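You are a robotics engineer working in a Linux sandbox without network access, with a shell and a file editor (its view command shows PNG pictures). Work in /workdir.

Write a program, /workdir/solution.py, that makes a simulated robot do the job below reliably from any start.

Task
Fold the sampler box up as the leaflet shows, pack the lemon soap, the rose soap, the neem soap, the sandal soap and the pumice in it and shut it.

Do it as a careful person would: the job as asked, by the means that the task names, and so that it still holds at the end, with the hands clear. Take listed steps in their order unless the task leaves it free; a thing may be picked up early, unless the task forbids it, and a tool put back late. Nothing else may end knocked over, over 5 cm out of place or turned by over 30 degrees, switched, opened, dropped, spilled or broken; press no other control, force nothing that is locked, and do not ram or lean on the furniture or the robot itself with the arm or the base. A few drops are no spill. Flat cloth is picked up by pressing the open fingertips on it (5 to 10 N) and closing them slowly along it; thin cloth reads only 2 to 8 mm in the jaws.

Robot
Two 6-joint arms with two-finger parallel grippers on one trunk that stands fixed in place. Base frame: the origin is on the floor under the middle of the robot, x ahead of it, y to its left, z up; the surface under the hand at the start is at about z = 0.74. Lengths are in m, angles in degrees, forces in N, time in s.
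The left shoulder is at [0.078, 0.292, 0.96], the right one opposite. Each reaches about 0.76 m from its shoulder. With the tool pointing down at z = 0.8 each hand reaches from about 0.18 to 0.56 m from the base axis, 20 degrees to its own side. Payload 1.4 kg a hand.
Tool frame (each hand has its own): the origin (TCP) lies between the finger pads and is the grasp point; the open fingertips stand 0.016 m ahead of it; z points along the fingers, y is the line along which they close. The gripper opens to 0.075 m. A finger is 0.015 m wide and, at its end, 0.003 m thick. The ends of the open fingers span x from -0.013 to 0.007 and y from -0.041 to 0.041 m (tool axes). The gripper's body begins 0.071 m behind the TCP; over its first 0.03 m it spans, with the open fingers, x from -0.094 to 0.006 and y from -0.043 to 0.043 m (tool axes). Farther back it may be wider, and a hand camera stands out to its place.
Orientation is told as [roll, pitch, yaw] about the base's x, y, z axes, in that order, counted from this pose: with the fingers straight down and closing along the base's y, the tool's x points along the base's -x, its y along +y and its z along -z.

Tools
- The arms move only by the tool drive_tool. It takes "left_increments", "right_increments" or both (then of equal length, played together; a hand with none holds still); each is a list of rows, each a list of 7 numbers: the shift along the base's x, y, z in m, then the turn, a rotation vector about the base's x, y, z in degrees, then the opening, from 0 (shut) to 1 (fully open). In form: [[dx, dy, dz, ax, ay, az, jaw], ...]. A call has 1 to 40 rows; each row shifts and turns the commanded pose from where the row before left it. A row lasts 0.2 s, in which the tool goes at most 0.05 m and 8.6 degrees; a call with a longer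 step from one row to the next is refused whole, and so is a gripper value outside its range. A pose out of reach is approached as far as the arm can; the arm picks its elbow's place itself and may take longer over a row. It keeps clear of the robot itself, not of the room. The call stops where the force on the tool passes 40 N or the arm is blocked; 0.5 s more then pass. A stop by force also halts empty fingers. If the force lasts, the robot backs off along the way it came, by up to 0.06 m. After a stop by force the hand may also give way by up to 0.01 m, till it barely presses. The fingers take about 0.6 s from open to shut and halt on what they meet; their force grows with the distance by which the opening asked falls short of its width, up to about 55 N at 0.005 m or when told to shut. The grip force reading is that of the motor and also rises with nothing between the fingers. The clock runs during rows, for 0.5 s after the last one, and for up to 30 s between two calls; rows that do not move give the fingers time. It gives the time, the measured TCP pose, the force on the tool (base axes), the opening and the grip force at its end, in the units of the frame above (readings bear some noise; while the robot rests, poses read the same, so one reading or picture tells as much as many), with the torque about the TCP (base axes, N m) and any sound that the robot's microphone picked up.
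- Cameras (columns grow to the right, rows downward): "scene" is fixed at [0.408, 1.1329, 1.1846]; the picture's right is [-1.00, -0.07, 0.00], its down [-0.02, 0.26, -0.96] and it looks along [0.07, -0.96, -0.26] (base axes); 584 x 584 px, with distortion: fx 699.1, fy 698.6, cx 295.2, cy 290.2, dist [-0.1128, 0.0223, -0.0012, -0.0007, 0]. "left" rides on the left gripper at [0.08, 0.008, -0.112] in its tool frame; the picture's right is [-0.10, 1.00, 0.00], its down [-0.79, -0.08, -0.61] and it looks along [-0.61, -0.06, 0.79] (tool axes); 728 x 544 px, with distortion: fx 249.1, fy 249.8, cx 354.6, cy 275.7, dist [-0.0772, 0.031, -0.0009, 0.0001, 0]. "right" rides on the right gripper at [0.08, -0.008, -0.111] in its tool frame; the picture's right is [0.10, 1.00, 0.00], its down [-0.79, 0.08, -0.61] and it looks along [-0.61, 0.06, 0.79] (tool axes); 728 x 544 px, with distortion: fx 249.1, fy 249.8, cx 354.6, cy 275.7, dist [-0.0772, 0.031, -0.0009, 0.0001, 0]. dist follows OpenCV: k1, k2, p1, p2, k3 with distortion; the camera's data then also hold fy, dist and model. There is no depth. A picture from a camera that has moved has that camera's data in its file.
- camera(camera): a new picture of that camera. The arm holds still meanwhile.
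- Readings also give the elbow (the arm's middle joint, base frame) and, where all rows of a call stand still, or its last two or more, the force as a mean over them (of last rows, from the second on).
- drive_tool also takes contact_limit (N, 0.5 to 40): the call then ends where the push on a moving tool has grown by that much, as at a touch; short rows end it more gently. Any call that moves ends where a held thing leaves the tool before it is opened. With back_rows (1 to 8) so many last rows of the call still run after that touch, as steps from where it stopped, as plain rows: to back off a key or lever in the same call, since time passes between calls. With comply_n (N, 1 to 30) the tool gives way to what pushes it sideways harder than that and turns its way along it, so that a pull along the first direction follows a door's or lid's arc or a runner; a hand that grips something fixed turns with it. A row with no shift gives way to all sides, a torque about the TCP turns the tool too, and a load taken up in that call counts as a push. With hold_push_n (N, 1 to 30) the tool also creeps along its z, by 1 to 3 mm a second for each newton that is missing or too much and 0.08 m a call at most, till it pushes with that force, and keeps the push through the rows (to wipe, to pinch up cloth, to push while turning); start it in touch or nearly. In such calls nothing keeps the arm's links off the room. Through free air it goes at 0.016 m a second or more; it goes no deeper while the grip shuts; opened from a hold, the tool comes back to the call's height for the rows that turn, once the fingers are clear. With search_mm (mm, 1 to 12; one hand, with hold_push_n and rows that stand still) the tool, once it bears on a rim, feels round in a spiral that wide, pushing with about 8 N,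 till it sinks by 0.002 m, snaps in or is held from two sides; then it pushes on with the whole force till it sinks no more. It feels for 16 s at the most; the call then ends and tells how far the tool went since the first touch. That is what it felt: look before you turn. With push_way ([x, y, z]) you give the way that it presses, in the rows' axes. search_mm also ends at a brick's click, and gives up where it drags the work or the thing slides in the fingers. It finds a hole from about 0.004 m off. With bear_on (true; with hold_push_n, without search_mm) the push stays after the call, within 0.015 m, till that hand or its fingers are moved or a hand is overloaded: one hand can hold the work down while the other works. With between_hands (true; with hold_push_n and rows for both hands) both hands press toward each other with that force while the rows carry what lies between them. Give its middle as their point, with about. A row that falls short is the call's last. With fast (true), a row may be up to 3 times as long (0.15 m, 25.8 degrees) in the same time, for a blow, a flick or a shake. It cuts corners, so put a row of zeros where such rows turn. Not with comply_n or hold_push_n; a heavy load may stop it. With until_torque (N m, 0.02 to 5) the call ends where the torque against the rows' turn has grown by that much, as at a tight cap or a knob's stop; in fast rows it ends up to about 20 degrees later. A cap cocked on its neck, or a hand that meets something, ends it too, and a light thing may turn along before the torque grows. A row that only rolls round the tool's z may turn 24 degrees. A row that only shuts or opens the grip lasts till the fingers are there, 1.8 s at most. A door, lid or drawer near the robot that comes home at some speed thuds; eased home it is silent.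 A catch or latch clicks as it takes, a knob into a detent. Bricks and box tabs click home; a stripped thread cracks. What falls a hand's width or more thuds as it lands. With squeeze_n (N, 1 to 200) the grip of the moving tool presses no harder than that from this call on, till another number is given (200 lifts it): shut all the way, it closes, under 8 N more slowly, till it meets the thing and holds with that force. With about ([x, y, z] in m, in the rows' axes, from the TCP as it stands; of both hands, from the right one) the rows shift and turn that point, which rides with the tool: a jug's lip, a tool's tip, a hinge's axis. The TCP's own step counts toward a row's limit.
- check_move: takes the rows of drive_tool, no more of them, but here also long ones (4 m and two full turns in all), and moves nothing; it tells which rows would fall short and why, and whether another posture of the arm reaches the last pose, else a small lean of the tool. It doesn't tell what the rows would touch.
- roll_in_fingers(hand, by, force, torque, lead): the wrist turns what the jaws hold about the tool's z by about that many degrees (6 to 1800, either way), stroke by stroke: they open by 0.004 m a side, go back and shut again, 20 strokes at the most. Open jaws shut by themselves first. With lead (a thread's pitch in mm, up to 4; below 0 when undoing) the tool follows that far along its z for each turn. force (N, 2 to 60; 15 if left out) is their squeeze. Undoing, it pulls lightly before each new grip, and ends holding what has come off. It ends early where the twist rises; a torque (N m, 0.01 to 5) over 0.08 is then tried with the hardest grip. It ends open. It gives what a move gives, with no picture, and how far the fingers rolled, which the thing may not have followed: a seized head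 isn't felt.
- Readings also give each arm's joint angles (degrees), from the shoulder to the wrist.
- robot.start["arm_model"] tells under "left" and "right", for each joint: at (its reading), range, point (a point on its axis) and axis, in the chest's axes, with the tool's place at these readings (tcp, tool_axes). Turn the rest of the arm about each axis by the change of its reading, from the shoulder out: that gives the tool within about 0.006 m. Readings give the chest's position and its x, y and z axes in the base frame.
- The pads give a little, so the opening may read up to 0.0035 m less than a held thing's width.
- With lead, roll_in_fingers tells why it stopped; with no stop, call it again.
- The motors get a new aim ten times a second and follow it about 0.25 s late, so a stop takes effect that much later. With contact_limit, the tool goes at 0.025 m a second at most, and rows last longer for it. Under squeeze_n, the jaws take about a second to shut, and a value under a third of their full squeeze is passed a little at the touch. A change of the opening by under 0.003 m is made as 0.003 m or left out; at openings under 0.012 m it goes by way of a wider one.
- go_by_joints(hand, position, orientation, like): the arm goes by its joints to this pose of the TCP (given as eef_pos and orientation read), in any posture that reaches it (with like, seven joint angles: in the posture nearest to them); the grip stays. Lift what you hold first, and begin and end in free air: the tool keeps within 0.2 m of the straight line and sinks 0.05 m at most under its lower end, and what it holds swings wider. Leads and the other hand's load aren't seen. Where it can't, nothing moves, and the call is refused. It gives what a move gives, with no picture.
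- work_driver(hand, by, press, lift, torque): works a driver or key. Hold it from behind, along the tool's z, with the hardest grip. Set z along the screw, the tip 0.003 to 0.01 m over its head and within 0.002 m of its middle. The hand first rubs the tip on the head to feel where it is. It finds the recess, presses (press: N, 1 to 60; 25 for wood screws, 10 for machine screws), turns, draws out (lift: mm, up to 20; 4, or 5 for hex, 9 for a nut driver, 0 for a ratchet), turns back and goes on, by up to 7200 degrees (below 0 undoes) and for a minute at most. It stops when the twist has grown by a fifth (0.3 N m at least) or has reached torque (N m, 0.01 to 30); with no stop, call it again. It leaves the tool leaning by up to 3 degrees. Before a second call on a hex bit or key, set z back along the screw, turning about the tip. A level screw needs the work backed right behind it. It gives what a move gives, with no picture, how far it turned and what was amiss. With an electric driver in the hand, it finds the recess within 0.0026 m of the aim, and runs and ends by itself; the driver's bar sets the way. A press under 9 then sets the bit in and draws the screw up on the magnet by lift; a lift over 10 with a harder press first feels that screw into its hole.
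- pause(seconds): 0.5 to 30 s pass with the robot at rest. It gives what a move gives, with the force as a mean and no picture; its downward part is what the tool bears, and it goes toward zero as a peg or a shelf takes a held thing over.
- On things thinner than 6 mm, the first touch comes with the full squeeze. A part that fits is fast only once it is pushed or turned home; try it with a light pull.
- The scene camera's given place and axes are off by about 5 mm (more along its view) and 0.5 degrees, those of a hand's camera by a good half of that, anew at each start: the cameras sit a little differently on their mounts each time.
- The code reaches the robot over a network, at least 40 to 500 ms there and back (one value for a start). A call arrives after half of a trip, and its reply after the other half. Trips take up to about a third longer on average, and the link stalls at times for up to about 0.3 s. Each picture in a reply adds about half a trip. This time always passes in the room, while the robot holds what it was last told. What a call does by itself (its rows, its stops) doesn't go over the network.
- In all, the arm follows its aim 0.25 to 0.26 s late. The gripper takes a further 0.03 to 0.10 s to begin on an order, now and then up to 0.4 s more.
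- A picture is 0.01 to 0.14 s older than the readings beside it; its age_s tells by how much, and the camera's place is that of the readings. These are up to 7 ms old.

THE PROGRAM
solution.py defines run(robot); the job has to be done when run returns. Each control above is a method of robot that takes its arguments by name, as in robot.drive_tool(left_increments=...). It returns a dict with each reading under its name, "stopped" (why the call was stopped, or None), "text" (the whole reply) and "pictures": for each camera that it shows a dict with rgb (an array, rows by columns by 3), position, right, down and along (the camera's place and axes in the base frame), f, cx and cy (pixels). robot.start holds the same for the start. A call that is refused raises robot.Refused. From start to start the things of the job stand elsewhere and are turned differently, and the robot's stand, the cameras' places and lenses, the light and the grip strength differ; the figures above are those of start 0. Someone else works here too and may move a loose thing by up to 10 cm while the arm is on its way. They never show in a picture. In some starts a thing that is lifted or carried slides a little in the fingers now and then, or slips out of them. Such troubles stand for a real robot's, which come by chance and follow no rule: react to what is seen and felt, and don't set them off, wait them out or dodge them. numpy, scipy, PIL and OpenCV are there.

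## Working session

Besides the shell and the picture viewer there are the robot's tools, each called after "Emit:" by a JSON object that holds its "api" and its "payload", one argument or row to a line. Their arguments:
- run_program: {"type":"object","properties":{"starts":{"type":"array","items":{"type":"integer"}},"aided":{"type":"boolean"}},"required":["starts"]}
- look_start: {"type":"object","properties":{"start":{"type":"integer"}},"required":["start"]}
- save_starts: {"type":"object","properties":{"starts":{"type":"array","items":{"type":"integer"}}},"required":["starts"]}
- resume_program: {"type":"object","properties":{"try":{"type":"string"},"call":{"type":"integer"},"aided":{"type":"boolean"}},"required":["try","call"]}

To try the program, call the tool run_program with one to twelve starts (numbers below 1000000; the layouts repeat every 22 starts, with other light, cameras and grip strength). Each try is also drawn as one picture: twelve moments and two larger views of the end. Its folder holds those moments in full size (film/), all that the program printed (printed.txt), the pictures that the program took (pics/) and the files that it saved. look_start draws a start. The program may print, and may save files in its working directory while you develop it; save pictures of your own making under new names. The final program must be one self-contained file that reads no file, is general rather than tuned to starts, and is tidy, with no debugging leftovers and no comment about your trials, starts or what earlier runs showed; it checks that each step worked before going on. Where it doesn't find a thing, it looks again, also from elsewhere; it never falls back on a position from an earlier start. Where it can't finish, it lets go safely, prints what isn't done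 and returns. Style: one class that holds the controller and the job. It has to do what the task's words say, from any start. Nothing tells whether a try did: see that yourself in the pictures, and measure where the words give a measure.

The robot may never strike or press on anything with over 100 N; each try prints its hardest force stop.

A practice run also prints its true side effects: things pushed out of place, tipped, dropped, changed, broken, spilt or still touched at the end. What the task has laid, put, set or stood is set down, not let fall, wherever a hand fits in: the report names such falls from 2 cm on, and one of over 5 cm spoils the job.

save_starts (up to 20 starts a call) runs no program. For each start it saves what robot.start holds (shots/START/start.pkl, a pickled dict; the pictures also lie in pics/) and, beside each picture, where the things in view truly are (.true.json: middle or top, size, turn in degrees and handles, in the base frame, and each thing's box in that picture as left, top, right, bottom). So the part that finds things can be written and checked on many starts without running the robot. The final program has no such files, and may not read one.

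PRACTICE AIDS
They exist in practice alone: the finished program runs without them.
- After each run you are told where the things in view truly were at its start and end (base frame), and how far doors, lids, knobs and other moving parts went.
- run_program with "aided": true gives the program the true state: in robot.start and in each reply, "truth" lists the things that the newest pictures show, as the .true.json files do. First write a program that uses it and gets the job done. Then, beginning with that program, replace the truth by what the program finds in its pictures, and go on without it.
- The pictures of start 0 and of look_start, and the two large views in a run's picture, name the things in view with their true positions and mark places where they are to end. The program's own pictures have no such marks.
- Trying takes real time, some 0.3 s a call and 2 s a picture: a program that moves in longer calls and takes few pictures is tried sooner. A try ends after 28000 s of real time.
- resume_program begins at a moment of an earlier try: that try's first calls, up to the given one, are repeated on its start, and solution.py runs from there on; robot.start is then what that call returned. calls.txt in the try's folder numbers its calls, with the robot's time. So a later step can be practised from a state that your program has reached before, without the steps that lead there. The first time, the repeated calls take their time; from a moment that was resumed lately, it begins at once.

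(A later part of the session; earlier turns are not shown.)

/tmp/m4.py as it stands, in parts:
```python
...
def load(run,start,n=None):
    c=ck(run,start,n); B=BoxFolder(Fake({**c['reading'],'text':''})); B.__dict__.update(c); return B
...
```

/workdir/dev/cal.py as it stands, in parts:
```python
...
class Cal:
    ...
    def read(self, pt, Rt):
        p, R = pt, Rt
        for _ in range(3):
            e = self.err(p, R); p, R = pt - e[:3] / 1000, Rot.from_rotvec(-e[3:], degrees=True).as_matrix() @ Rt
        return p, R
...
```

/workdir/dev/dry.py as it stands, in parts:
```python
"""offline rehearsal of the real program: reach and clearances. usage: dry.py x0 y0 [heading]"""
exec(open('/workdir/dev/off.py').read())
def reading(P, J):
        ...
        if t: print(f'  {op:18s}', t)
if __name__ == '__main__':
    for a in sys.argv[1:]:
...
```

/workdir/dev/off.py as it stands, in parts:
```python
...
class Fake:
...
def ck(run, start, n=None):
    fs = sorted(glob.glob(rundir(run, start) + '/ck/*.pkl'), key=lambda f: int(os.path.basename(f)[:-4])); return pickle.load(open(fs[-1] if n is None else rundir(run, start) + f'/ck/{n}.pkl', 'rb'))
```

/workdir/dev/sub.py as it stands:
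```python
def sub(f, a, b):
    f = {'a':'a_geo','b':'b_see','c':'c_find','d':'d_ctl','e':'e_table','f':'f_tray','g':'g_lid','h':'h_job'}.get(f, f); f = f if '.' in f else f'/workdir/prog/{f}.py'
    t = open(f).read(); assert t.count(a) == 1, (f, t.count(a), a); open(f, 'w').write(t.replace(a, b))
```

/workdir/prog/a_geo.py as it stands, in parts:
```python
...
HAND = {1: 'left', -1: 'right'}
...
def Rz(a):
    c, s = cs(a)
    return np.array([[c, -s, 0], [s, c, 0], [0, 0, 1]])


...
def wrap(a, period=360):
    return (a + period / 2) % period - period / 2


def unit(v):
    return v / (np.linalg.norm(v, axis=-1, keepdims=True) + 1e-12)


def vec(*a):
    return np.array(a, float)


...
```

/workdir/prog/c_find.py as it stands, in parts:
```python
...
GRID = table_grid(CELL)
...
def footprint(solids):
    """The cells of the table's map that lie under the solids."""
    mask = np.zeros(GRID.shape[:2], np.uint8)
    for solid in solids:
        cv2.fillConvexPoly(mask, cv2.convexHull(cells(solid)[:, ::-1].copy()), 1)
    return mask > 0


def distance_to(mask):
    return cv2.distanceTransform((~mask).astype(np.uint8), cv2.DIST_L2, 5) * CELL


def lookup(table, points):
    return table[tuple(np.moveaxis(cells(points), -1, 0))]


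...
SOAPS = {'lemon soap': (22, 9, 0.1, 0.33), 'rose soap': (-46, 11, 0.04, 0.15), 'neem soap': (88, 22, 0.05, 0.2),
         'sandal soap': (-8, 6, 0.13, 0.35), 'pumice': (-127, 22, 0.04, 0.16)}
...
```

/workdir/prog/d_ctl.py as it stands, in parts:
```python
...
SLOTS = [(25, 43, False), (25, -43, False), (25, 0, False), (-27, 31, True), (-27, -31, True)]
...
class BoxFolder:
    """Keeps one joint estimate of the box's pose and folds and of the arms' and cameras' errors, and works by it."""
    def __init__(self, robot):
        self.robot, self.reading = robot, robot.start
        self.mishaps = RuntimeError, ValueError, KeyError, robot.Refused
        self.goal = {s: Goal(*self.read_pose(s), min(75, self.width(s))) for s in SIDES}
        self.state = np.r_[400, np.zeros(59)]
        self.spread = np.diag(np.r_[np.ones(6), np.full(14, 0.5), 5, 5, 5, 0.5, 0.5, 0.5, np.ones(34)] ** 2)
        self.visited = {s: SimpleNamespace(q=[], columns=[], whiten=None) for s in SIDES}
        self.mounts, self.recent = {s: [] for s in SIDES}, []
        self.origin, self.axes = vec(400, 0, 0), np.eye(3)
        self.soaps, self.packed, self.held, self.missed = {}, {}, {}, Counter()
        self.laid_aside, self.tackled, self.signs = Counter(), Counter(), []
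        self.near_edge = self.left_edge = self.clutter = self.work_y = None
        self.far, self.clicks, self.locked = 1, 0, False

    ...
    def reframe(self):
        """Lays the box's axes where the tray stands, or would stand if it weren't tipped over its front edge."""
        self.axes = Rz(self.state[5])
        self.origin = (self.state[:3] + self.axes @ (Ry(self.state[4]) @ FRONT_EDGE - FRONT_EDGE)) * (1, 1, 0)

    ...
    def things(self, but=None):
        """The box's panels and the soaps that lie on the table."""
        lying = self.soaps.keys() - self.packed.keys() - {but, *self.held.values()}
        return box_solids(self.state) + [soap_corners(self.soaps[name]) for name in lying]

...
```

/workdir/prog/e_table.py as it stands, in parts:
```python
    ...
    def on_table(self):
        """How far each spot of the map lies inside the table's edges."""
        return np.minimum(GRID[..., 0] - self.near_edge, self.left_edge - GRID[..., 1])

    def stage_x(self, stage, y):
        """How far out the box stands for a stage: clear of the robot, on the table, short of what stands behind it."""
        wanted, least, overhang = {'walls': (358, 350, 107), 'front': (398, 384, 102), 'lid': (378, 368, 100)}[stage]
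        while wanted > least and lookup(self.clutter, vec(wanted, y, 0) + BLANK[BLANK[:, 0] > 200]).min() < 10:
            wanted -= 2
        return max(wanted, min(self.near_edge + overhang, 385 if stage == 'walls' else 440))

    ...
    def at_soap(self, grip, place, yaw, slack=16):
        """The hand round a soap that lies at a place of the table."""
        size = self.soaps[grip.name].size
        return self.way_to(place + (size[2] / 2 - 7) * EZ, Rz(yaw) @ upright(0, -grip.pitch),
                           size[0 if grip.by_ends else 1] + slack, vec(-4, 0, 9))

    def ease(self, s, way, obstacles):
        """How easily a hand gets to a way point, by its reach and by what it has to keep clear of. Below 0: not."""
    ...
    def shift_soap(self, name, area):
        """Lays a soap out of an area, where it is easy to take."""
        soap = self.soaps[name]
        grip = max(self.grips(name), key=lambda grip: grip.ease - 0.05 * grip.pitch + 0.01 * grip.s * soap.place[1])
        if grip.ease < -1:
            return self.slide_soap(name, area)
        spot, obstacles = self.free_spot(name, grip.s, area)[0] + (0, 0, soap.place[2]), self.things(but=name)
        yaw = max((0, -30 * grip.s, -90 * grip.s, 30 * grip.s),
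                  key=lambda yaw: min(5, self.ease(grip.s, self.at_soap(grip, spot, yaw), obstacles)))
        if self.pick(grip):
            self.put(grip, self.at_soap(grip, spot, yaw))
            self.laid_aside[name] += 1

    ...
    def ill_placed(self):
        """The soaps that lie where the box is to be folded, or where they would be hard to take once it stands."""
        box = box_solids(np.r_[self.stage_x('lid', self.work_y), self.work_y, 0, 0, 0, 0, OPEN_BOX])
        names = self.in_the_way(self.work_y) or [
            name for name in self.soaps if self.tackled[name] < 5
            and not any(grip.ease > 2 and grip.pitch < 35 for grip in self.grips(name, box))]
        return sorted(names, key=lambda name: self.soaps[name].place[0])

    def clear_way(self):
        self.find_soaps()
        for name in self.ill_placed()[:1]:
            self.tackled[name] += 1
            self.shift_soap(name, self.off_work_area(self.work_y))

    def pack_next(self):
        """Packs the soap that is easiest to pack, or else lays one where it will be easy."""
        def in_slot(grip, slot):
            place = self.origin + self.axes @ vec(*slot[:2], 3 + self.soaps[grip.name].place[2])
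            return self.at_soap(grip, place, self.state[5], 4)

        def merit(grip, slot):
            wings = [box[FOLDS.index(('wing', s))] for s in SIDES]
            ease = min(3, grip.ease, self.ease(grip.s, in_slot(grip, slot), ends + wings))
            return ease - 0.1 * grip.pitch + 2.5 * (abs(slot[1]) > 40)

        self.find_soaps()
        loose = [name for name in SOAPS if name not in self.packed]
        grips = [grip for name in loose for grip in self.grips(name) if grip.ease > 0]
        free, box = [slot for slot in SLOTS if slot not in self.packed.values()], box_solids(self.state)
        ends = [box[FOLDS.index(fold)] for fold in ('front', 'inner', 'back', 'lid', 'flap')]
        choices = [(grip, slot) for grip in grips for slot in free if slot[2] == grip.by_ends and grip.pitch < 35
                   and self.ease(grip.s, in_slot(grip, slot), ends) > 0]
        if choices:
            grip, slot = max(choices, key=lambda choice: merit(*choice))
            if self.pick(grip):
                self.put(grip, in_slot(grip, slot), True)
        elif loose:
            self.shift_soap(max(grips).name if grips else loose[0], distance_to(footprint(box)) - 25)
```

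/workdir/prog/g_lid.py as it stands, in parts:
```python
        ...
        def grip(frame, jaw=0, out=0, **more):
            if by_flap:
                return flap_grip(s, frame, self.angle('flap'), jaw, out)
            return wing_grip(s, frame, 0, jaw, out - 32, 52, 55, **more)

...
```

```bash
cd /workdir
cat > dev/mc.py <<'EOF'
"""logic-only Monte Carlo of make room + packing"""
exec(open('/workdir/dev/off.py').read())
from multiprocessing import Pool
class Sim(BoxFolder):
    def park(s,*a): pass
    def travel(s,*a): pass
    def move(s,*a,**k): pass
    def rise(s,*a): pass
    def spot(s,h,name):
        if getattr(s,'stroke',None) is not None and s.stroke[0]==name:
            s.stroke[2]+=1
            if s.stroke[2]==2: s.soaps[name].place=s.soaps[name].place+s.stroke[1]; s.stroke=None
        return s.soaps[name]
    def slide_soap(s,name,area):
        s.log.append('slide '+name[:4]); orig=s.free_spot
        def fs(n,h,a):
            r=orig(n,h,a); st=r[0]-s.soaps[n].place*(1,1,0); s.stroke[1]=unit(st)*(np.clip(np.linalg.norm(st)+10,40,90)-10); return r
        s.free_spot=fs; s.stroke=[name,0,0]
        try: BoxFolder.slide_soap(s,name,area)
        finally: del s.free_spot
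    def pick(s,g): return True
    def put(s,g,way,in_box=False):
        soap=s.soaps[g.name]; p=s.origin+s.axes@way.place; R=s.axes@way.axes; yaw=math.degrees(math.atan2(R[1,1],R[0,1]))-90
        e=s.ease(g.s,way,s.things(but=g.name)); was=soap.place
        soap.place=vec(*(p[:2]+s.rng.normal(0,1.5,2)),9); soap.yaw=wrap(yaw+90*g.by_ends,180)
        if in_box:
            u,v,_=way.place; s.packed[g.name]=min(set(SLOTS)-set(s.packed.values()),key=lambda sl:math.dist(sl[:2],(u,v))); s.log.append(g.name[:4].upper())
        else: s.log.append(f'{g.name[:4]}:{HAND[g.s][0]}{was[0]:.0f},{was[1]:.0f}>{p[0]:.0f},{p[1]:.0f},{soap.yaw:.0f}'+(f'!e{e:.0f}' if e<0 else ''))
def sources():
    out={}
    for d in sorted(glob.glob('/workdir/runs/*_start*')):
        n=int(os.path.basename(d)[:3]); st=int(d.split('start')[1])
        if n<92: continue
        for f in sorted(glob.glob(d+'/ck/*.pkl'),key=lambda f:int(os.path.basename(f)[:-4]))[:3]:
            if int(os.path.basename(f)[:-4])>80: continue
            try: c=pickle.load(open(f,'rb'))
            except Exception: continue
            if c.get('work_y') is not None and len(c['soaps'])==5 and not sum(c['laid_aside'].values()): out[st%22]=f; break
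    return out
def trial(a):
    lay,f,seed=a; c=pickle.load(open(f,'rb')); B=Sim(Fake(c['reading']))
    B.__dict__.update({k:c[k] for k in ('state','spread','visited','soaps','clutter','near_edge','left_edge','origin','axes')}); B.rng=rng=np.random.default_rng(seed*100+lay); B.log=[]
    B.work_y=min(np.arange(-95,96,10.0),key=B.trouble_at) if seed==0 else c['work_y']; B.far=1 if B.work_y<0 else -1
    def nudge():
        names=[n for n in B.soaps if n not in B.packed]; n=names[rng.integers(len(names))]; others=distance_to(footprint(B.things(but=n)))
        for _ in range(50):
            p=B.soaps[n].place+Rz(rng.uniform(0,360))[:,0]*rng.uniform(40,100)
            if lookup(others,p)>38 and lookup(B.clutter,p)>34 and lookup(B.on_table(),p)>35:
                B.soaps[n].place=p; B.soaps[n].yaw=wrap(B.soaps[n].yaw+rng.uniform(-40,40),180); B.log.append(f'({n[:4]} to {p[0]:.0f},{p[1]:.0f})'); return
    try:
        if seed%3==1: nudge()
        for k in range(21):
            if not B.ill_placed(): break
            B.clear_way()
        else: return lay,seed,'ROOM',B.log
        B.log.append('|'); x=B.stage_x('lid',B.work_y)
        B.state[:20]=np.r_[x+rng.uniform(-25,15),B.work_y+rng.uniform(-15,15),0,0,0,rng.uniform(-6,6),90,81,99,rng.uniform(33,45),rng.uniform(12,32),58,90,90,90,100,90,90,90,100]; B.reframe(); B.locked=True
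        B.log.append(f'box {B.state[0]:.0f},{B.state[1]:.0f}')
        if seed%3==2: nudge()
        for k in range(14):
            if len(B.packed)==5: return lay,seed,k,B.log
            B.pack_next()
        return lay,seed,'PACK',B.log
    except RuntimeError as e: return lay,seed,repr(e),B.log
if __name__=='__main__':
    S=sources(); print(sorted(S)); a,b=map(int,sys.argv[1:3])
    with Pool(os.cpu_count()) as P: R=P.map(trial,[(l,f,s) for l,f in sorted(S.items()) for s in range(a,b)],1)
    print(Counter(r[2] for r in R))
    for r in R:
        if not isinstance(r[2],int) or r[2]>6 or any('!' in l for l in r[3]): print(*r[:3],' '.join(r[3][:22]))
EOF
nproc; export OMP_NUM_THREADS=1 OPENBLAS_NUM_THREADS=1; time python3 dev/mc.py 0 6 | cut -c1-420
```

```text
2Traceback (most recent call last):
  File "/workdir/dev/mc.py", line 66, in <module>
    S=sources(); print(sorted(S)); a,b=map(int,sys.argv[1:3])
  File "/workdir/dev/mc.py", line 38, in sources
    if c.get('work_y') is not None and len(c['soaps'])==5 and not sum(c['laid_aside'].values()): out[st%22]=f; break
                                                                      ^^^^^^^^^^^^^^^^^^^^^^
AttributeError: 'list' object has no attribute 'values'

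real	0m0.442s
user	0m0.384s
sys	0m0.049s
```

```bash
cd /workdir && sed -i "s/not sum(c\['laid_aside'\].values())/not c['laid_aside']/" dev/mc.py; export OMP_NUM_THREADS=1 OPENBLAS_NUM_THREADS=1; time timeout 570 python3 dev/mc.py 0 3 | cut -c1-420
```

```text
[0, 1, 2, 3, 4, 5, 6, 7, 8, 9, 10, 11, 12, 13, 14, 15, 16, 17, 18, 19, 20, 21]
Counter({5: 39, 6: 25, 7: 2})
2 1 7 (neem to 218,205) sand:r287,-236>280,-312,-90 pumi:l382,181>372,212,0 rose:r387,-300>396,-340,0 slide neem | box 367,-58 ROSE SAND PUMI slide lemo NEEM lemo:l284,116>284,116,-30 LEMO
3 0 7 slide sand | box 356,-53 LEMO ROSE NEEM sand:r609,-247>468,-260,-90 SAND pumi:l625,163>456,192,-90 PUMI
real	1m31.647s
user	2m59.520s
sys	0m0.887s
```

```bash
cd /workdir && export OMP_NUM_THREADS=1 OPENBLAS_NUM_THREADS=1; time timeout 570 python3 dev/mc.py 3 18 | cut -c1-380
```

```text
[0, 1, 2, 3, 4, 5, 6, 7, 8, 9, 10, 11, 12, 13, 14, 15, 16, 17, 18, 19, 20, 21]
Counter({5: 225, 6: 89, 'PACK': 9, 7: 4, 11: 1, 13: 1, 8: 1})
2 8 PACK sand:r287,-236>280,-312,-90 pumi:l382,181>372,212,0 rose:r387,-300>396,-340,0 slide neem | box 343,-66 (lemo to 279,105) LEMO ROSE NEEM PUMI sand:r279,-314>280,-312,-90 sand:r280,-312>280,-312,-90 sand:r279,-314>280,-312,-90 sand:r277,-312>280,-312,-90 sand:r281,-311>280,-312,-90 sand:r279,-312>280,-312,-90 sand:r280,-312>280,-312,-90 sand:r280,-311>280,-312,-90 sand:r
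2 13 7 (neem to 218,207) sand:r287,-236>280,-312,-90 pumi:l382,181>372,212,0 rose:r387,-300>396,-340,0 slide neem | box 373,-76 ROSE SAND PUMI slide lemo NEEM lemo:l276,120>276,120,-90 LEMO
2 16 11 (neem to 207,80) slide neem neem:l278,117>460,212,-90 sand:r287,-236>280,-312,-90 pumi:l382,181>372,212,0 rose:r387,-300>396,-340,0 | box 380,-59 LEMO ROSE NEEM PUMI sand:r281,-313>280,-312,-90 sand:r279,-312>280,-312,-90 sand:r280,-312>280,-312,-90 sand:r278,-313>280,-312,-90 sand:r279,-310>280,-308,-90 sand:r284,-307>284,-308,30 SAND
2 17 PACK sand:r287,-236>280,-312,-90 pumi:l382,181>372,212,0 rose:r387,-300>396,-340,0 slide neem | box 353,-56 (neem to 381,142) LEMO ROSE NEEM PUMI sand:r279,-311>280,-312,-90 sand:r279,-313>280,-312,-90 sand:r280,-314>280,-312,-90 sand:r280,-314>280,-316,-90 sand:r277,-317>280,-316,-90 sand:r280,-319>280,-320,-90 sand:r281,-320>280,-320,-90 sand:r280,-318>280,-320,-90 sand:
3 11 7 slide sand | box 362,-38 (pumi to 707,200) LEMO ROSE NEEM sand:r609,-247>468,-260,-90 SAND pumi:l707,200>456,192,-90 PUMI
3 15 7 slide sand | box 390,-41 LEMO NEEM ROSE sand:r609,-247>468,-260,-90 SAND pumi:l625,163>456,192,-90 PUMI
4 4 7 (pumi to 640,300) | box 387,47 LEMO ROSE NEEM pumi:l640,300>468,300,-90 PUMI sand:r564,-116>444,-156,0 SAND
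11 5 13 slide sand lemo:l281,71>340,212,0 rose:r294,-310>372,-364,0 sand:r296,-338>284,-364,30 pumi:l377,142>424,188,0 | box 385,-66 (sand to 240,-362) LEMO ROSE NEEM PUMI sand:r240,-362>276,-352,0 sand:r276,-355>276,-352,0 sand:r276,-352>276,-352,0 sand:r276,-352>276,-352,0 sand:r279,-352>280,-352,0 sand:r280,-353>280,-352,0 sand:r282,-351>280,-352,0 sand:r283,-355>284,-352,-6
15 5 PACK sand:r425,-273>424,-296,0 slide neem | box 391,-82 (pumi to 517,150) ROSE SAND LEMO PUMI neem:l268,196>268,196,0 neem:l269,196>268,196,0 neem:l267,193>268,192,0 neem:l265,191>268,192,0 neem:l269,191>268,192,0 neem:l269,192>268,192,0 neem:l268,194>268,192,0 neem:l268,190>268,192,0 neem:l267,193>268,192,0 neem:l270,191>272,192,0
15 7 PACK (rose to 611,-190) sand:r425,-273>424,-296,0 rose:r611,-190>456,-376,0 slide neem | box 356,-101 ROSE SAND LEMO PUMI neem:l268,196>268,196,0 neem:l269,196>268,196,0 neem:l266,197>268,196,0 neem:l266,195>268,196,0 neem:l270,195>272,196,0 neem:l271,197>272,196,0 neem:l270,196>272,196,0 neem:l270,195>272,196,0 neem:l272,198>272,196,0 neem:l272,195>272,196,0
15 11 PACK sand:r425,-273>424,-296,0 slide neem | box 367,-110 (sand to 487,-320) ROSE SAND LEMO PUMI neem:l268,196>268,196,0 neem:l266,195>268,196,0 neem:l270,195>268,196,0 neem:l265,195>268,196,0 neem:l265,198>268,196,0 neem:l270,195>268,196,0 neem:l268,196>268,196,0 neem:l266,199>268,196,0 neem:l266,197>268,196,0 neem:l267,193>268,192,0
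15 13 PACK (rose to 503,-339) sand:r425,-273>424,-292,0 slide neem | box 390,-103 ROSE SAND LEMO PUMI neem:l268,196>268,196,0 neem:l266,195>268,196,0 neem:l265,196>268,196,0 neem:l266,196>268,196,0 neem:l267,195>268,196,0 neem:l267,195>268,196,0 neem:l267,199>268,196,0 neem:l267,196>268,196,0 neem:l270,196>268,196,0 neem:l270,196>268,196,0
15 14 8 sand:r425,-273>424,-296,0 slide neem | box 364,-91 (lemo to 209,130) ROSE SAND NEEM PUMI slide lemo lemo:l268,132>268,132,-90 lemo:l267,136>268,136,-90 LEMO
16 3 PACK pumi:l303,51>304,136,0 neem:l422,95>424,136,0 lemo:l539,81>496,164,0 | box 368,-53 LEMO ROSE NEEM SAND pumi:l300,137>300,136,0 pumi:l300,134>300,136,0 pumi:l301,136>300,136,0 pumi:l301,136>300,136,0 pumi:l299,137>300,136,0 pumi:l302,137>300,136,0 pumi:l300,137>300,136,0 pumi:l299,135>300,136,0 pumi:l300,139>300,140,0 pumi:l300,144>300,144,0
16 10 PACK (sand to 538,-338) pumi:l303,51>304,136,0 neem:l422,95>424,136,0 lemo:l539,81>500,164,0 | box 382,-63 LEMO ROSE NEEM SAND pumi:l303,139>304,140,0 pumi:l300,139>300,140,0 pumi:l299,140>300,140,0 pumi:l302,141>300,140,0 pumi:l298,142>300,140,0 pumi:l302,140>300,140,0 pumi:l301,142>300,144,0 pumi:l301,145>300,144,0 pumi:l298,145>296,144,0 pumi:l295,142>296,140,0
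18 7 PACK (sand to 307,-310) | box 377,-89 NEEM LEMO PUMI ROSE sand:r307,-310>308,-312,0 sand:r309,-311>308,-312,0 sand:r308,-311>308,-312,0 sand:r306,-311>308,-312,0 sand:r310,-312>312,-312,0 sand:r310,-312>308,-312,0 sand:r309,-311>308,-312,0 sand:r305,-312>304,-312,0 sand:r305,-312>304,-312,0 sand:r305,-313>304,-312,0
real	7m25.088s
user	14m39.284s
sys	0m1.039s
```

```bash
cd /workdir && cat > /tmp/e1.py <<'EOF'
exec(open('/workdir/dev/sub.py').read())
sub('e','''        """Lays a soap out of an area, where it is easy to take."""
        soap = self.soaps[name]
''','''        """Lays a soap out of an area, where it is easy to take by its sides and by its ends."""
        def handy(yaw):
            as_held, *crosswise = (self.ease(grip.s, self.at_soap(grip._replace(by_ends=True), spot, yaw + by), obstacles)
                                   for by in (0, 90, -90))
            return min(2, as_held), min(5, as_held, max(crosswise))

        soap = self.soaps[name]
''')
sub('e','''        yaw = max((0, -30 * grip.s, -90 * grip.s, 30 * grip.s),
                  key=lambda yaw: min(5, self.ease(grip.s, self.at_soap(grip, spot, yaw), obstacles)))
''','''        yaw = max(grip.s * vec(0, -30, -90, 30, -45, -60, 45), key=handy)
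''')
EOF
python3 /tmp/e1.py
cat > dev/mc2.py <<'EOF'
"""the last soap anywhere on the table, any last slot"""
src=open('/workdir/dev/mc.py').read().split("if __name__")[0]; exec(src)
def trial2(a):
    lay,f,seed=a; c=pickle.load(open(f,'rb')); B=Sim(Fake(c['reading']))
    B.__dict__.update({k:c[k] for k in ('state','spread','visited','soaps','clutter','near_edge','left_edge','origin','axes','work_y','far')}); B.rng=rng=np.random.default_rng(seed*100+lay); B.log=[]
    x=B.stage_x('lid',B.work_y)
    B.state[:20]=np.r_[x+rng.uniform(-28,15),B.work_y+rng.uniform(-15,15),0,0,0,rng.uniform(-6,6),90,81,99,rng.uniform(33,45),rng.uniform(12,32),58,90,90,90,100,90,90,90,100]; B.reframe(); B.locked=True
    names=list(SOAPS); last=names.pop(rng.integers(5)); slots=list(SLOTS); sl=slots.pop([0,1,2,3,3,4,4][rng.integers(7)]); B.packed=dict(zip(names,slots))
    others=distance_to(footprint(B.things(but=last)))
    while 1:
        p=vec(rng.uniform(190,660) if seed%2 else rng.uniform(200,380),rng.uniform(-450,380),9)
        if lookup(others,p)>40 and lookup(B.clutter,p)>34 and lookup(B.on_table(),p)>33 and abs(p[1]-B.state[1])>110: break
    B.soaps[last].place=p; B.soaps[last].yaw=rng.uniform(-90,90); B.log.append(f'box {B.state[0]:.0f},{B.state[1]:.0f} slot {sl} at {p[0]:.0f},{p[1]:.0f},{B.soaps[last].yaw:.0f}')
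    try:
        for k in range(9):
            if len(B.packed)==5: return lay,seed,k,B.log
            B.pack_next()
        return lay,seed,'PACK',B.log
    except RuntimeError as e: return lay,seed,repr(e),B.log
if __name__=='__main__':
    S=sources(); a,b=map(int,sys.argv[1:3])
    with Pool(os.cpu_count()) as P: R=P.map(trial2,[(l,f,s) for l,f in sorted(S.items()) for s in range(a,b)],1)
    print(Counter(r[2] for r in R))
    for r in R:
        if not isinstance(r[2],int) or r[2]>3 or any('!' in l for l in r[3]): print(*r[:3],' '.join(r[3][:5]))
EOF
export OMP_NUM_THREADS=1 OPENBLAS_NUM_THREADS=1; time timeout 570 python3 dev/mc2.py 0 50 | cut -c1-230
```

```text
Counter({1: 897, 2: 168, 3: 22, 'PACK': 8, 8: 2, 7: 1, 6: 1, 4: 1})
1 0 8 box 372,-41 slot (25, 0, False) at 259,204,-35 pumi:l259,204>268,204,45 pumi:l269,204>268,204,45 pumi:l268,203>268,204,45 pumi:l268,204>268,204,45
1 35 7 box 367,-48 slot (25, 0, False) at 253,244,59 lemo:l253,244>272,240,-45 lemo:l273,240>272,240,-45 lemo:l269,240>272,240,-45 lemo:l272,242>272,240,-45
2 35 2 box 342,-51 slot (-27, -31, True) at 226,188,-39 neem:r226,188>256,92,-90!e-0 NEEM
5 40 PACK box 384,-41 slot (25, 0, False) at 225,220,73 lemo:l225,220>268,220,-45 lemo:l271,222>272,220,-45 lemo:l272,219>272,220,-45 lemo:l272,220>272,220,-45
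9 5 PACK box 366,48 slot (25, -43, False) at 271,173,-9 sand:l271,173>268,196,30 sand:l268,198>268,200,30 sand:l269,201>268,200,30 sand:l270,201>268,200,30
9 44 8 box 375,44 slot (25, -43, False) at 247,210,-30 rose:l247,210>268,212,0 rose:l269,212>268,212,30 rose:l269,209>268,208,30 rose:l268,208>268,208,30
9 48 PACK box 392,31 slot (-27, -31, True) at 250,215,63 lemo:l250,215>268,216,-90 lemo:l267,217>268,216,-90 lemo:l267,217>268,216,-90 lemo:l271,214>272,216,-45
13 36 2 box 372,57 slot (-27, 31, True) at 240,-228,-32 lemo:l240,-228>256,-64,0!e-1 LEMO
16 8 PACK box 381,-65 slot (25, -43, False) at 299,-405,18 lemo:r299,-405>300,-404,0 lemo:r300,-406>300,-404,0 lemo:r301,-402>300,-400,0 lemo:r301,-397>300,-396,0
16 47 PACK box 369,-58 slot (25, 0, False) at 268,-392,-24 lemo:r268,-392>268,-392,-45 lemo:r269,-392>268,-392,-45 lemo:r268,-390>268,-392,-45 lemo:r270,-392>268,-392,-45
18 1 6 box 390,-62 slot (25, 43, False) at 224,216,32 slide lemo lemo:l268,212>268,212,30 lemo:l269,211>268,212,30 lemo:l266,212>268,212,30
18 2 PACK box 392,-72 slot (25, -43, False) at 237,-349,41 slide rose rose:r276,-344>276,-344,-45 rose:r275,-342>276,-344,45 rose:r274,-345>276,-344,45
18 16 PACK box 389,-68 slot (25, 0, False) at 220,-311,27 slide neem neem:r280,-312>280,-312,-45 neem:r281,-310>280,-312,45 neem:r280,-314>280,-316,45
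18 38 PACK box 378,-67 slot (25, 43, False) at 204,-178,-36 slide sand sand:r264,-204>268,-212,-45 sand:r268,-213>268,-212,-45 sand:r269,-210>268,-212,-45
19 46 4 box 380,48 slot (-27, 31, True) at 262,-216,-74 lemo:r262,-216>268,-212,-45 lemo:r267,-210>268,-208,-90 lemo:r271,-211>272,-208,45 LEMO
real	1m36.524s
user	3m10.006s
sys	0m0.758s
```

```bash
cd /workdir && cat > /tmp/e2.py <<'EOF'
exec(open('/workdir/dev/sub.py').read())
sub('e','''            self.shift_soap(max(grips).name if grips else loose[0], distance_to(footprint(box)) - 25)
''','''            name = max(grips).name if grips else loose[0]
            beside_box, off_beam = distance_to(footprint(box)) - 25, GRID[..., 0] - 295
            elsewhere = np.linalg.norm(GRID - self.soaps[name].place, axis=2)
            self.shift_soap(name, np.min([beside_box, off_beam, elsewhere], 0))
''')
sub('e','''            as_held, *crosswise = (self.ease(grip.s, self.at_soap(grip._replace(by_ends=True), spot, yaw + by), obstacles)
                                   for by in (0, 90, -90))
''','''            ways = [self.at_soap(grip._replace(by_ends=True), spot, yaw + by) for by in (0, 90, -90)]
            as_held, *crosswise = (self.ease(grip.s, way, obstacles) for way in ways)
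''')
EOF
python3 /tmp/e2.py
export OMP_NUM_THREADS=1 OPENBLAS_NUM_THREADS=1; time timeout 570 python3 dev/mc2.py 0 150 | cut -c1-230
```

```text
Counter({1: 2682, 2: 596, 3: 22})
real	3m44.565s
user	7m23.785s
sys	0m1.784s
```

```bash
cd /workdir; export OMP_NUM_THREADS=1 OPENBLAS_NUM_THREADS=1; time timeout 575 python3 dev/mc.py 3 18 | cut -c1-380
```

```text
[0, 1, 2, 3, 4, 5, 6, 7, 8, 9, 10, 11, 12, 13, 14, 15, 16, 17, 18, 19, 20, 21]
Counter({5: 227, 6: 99, 7: 4})
3 11 7 slide sand | box 362,-38 (pumi to 707,200) LEMO ROSE NEEM sand:r609,-247>468,-260,-90 SAND pumi:l707,200>456,192,-90 PUMI
3 15 7 slide sand | box 390,-41 LEMO NEEM ROSE sand:r609,-247>468,-260,-90 SAND pumi:l625,163>456,192,-90 PUMI
4 4 7 (pumi to 640,300) | box 387,47 LEMO ROSE NEEM pumi:l640,300>468,300,-90 PUMI sand:r564,-116>444,-156,0 SAND
15 14 7 sand:r425,-273>424,-296,0 slide neem | box 364,-91 (lemo to 209,130) ROSE SAND NEEM PUMI slide lemo lemo:l289,131>344,132,0 LEMO
real	7m24.083s
user	14m37.720s
sys	0m1.008s
```

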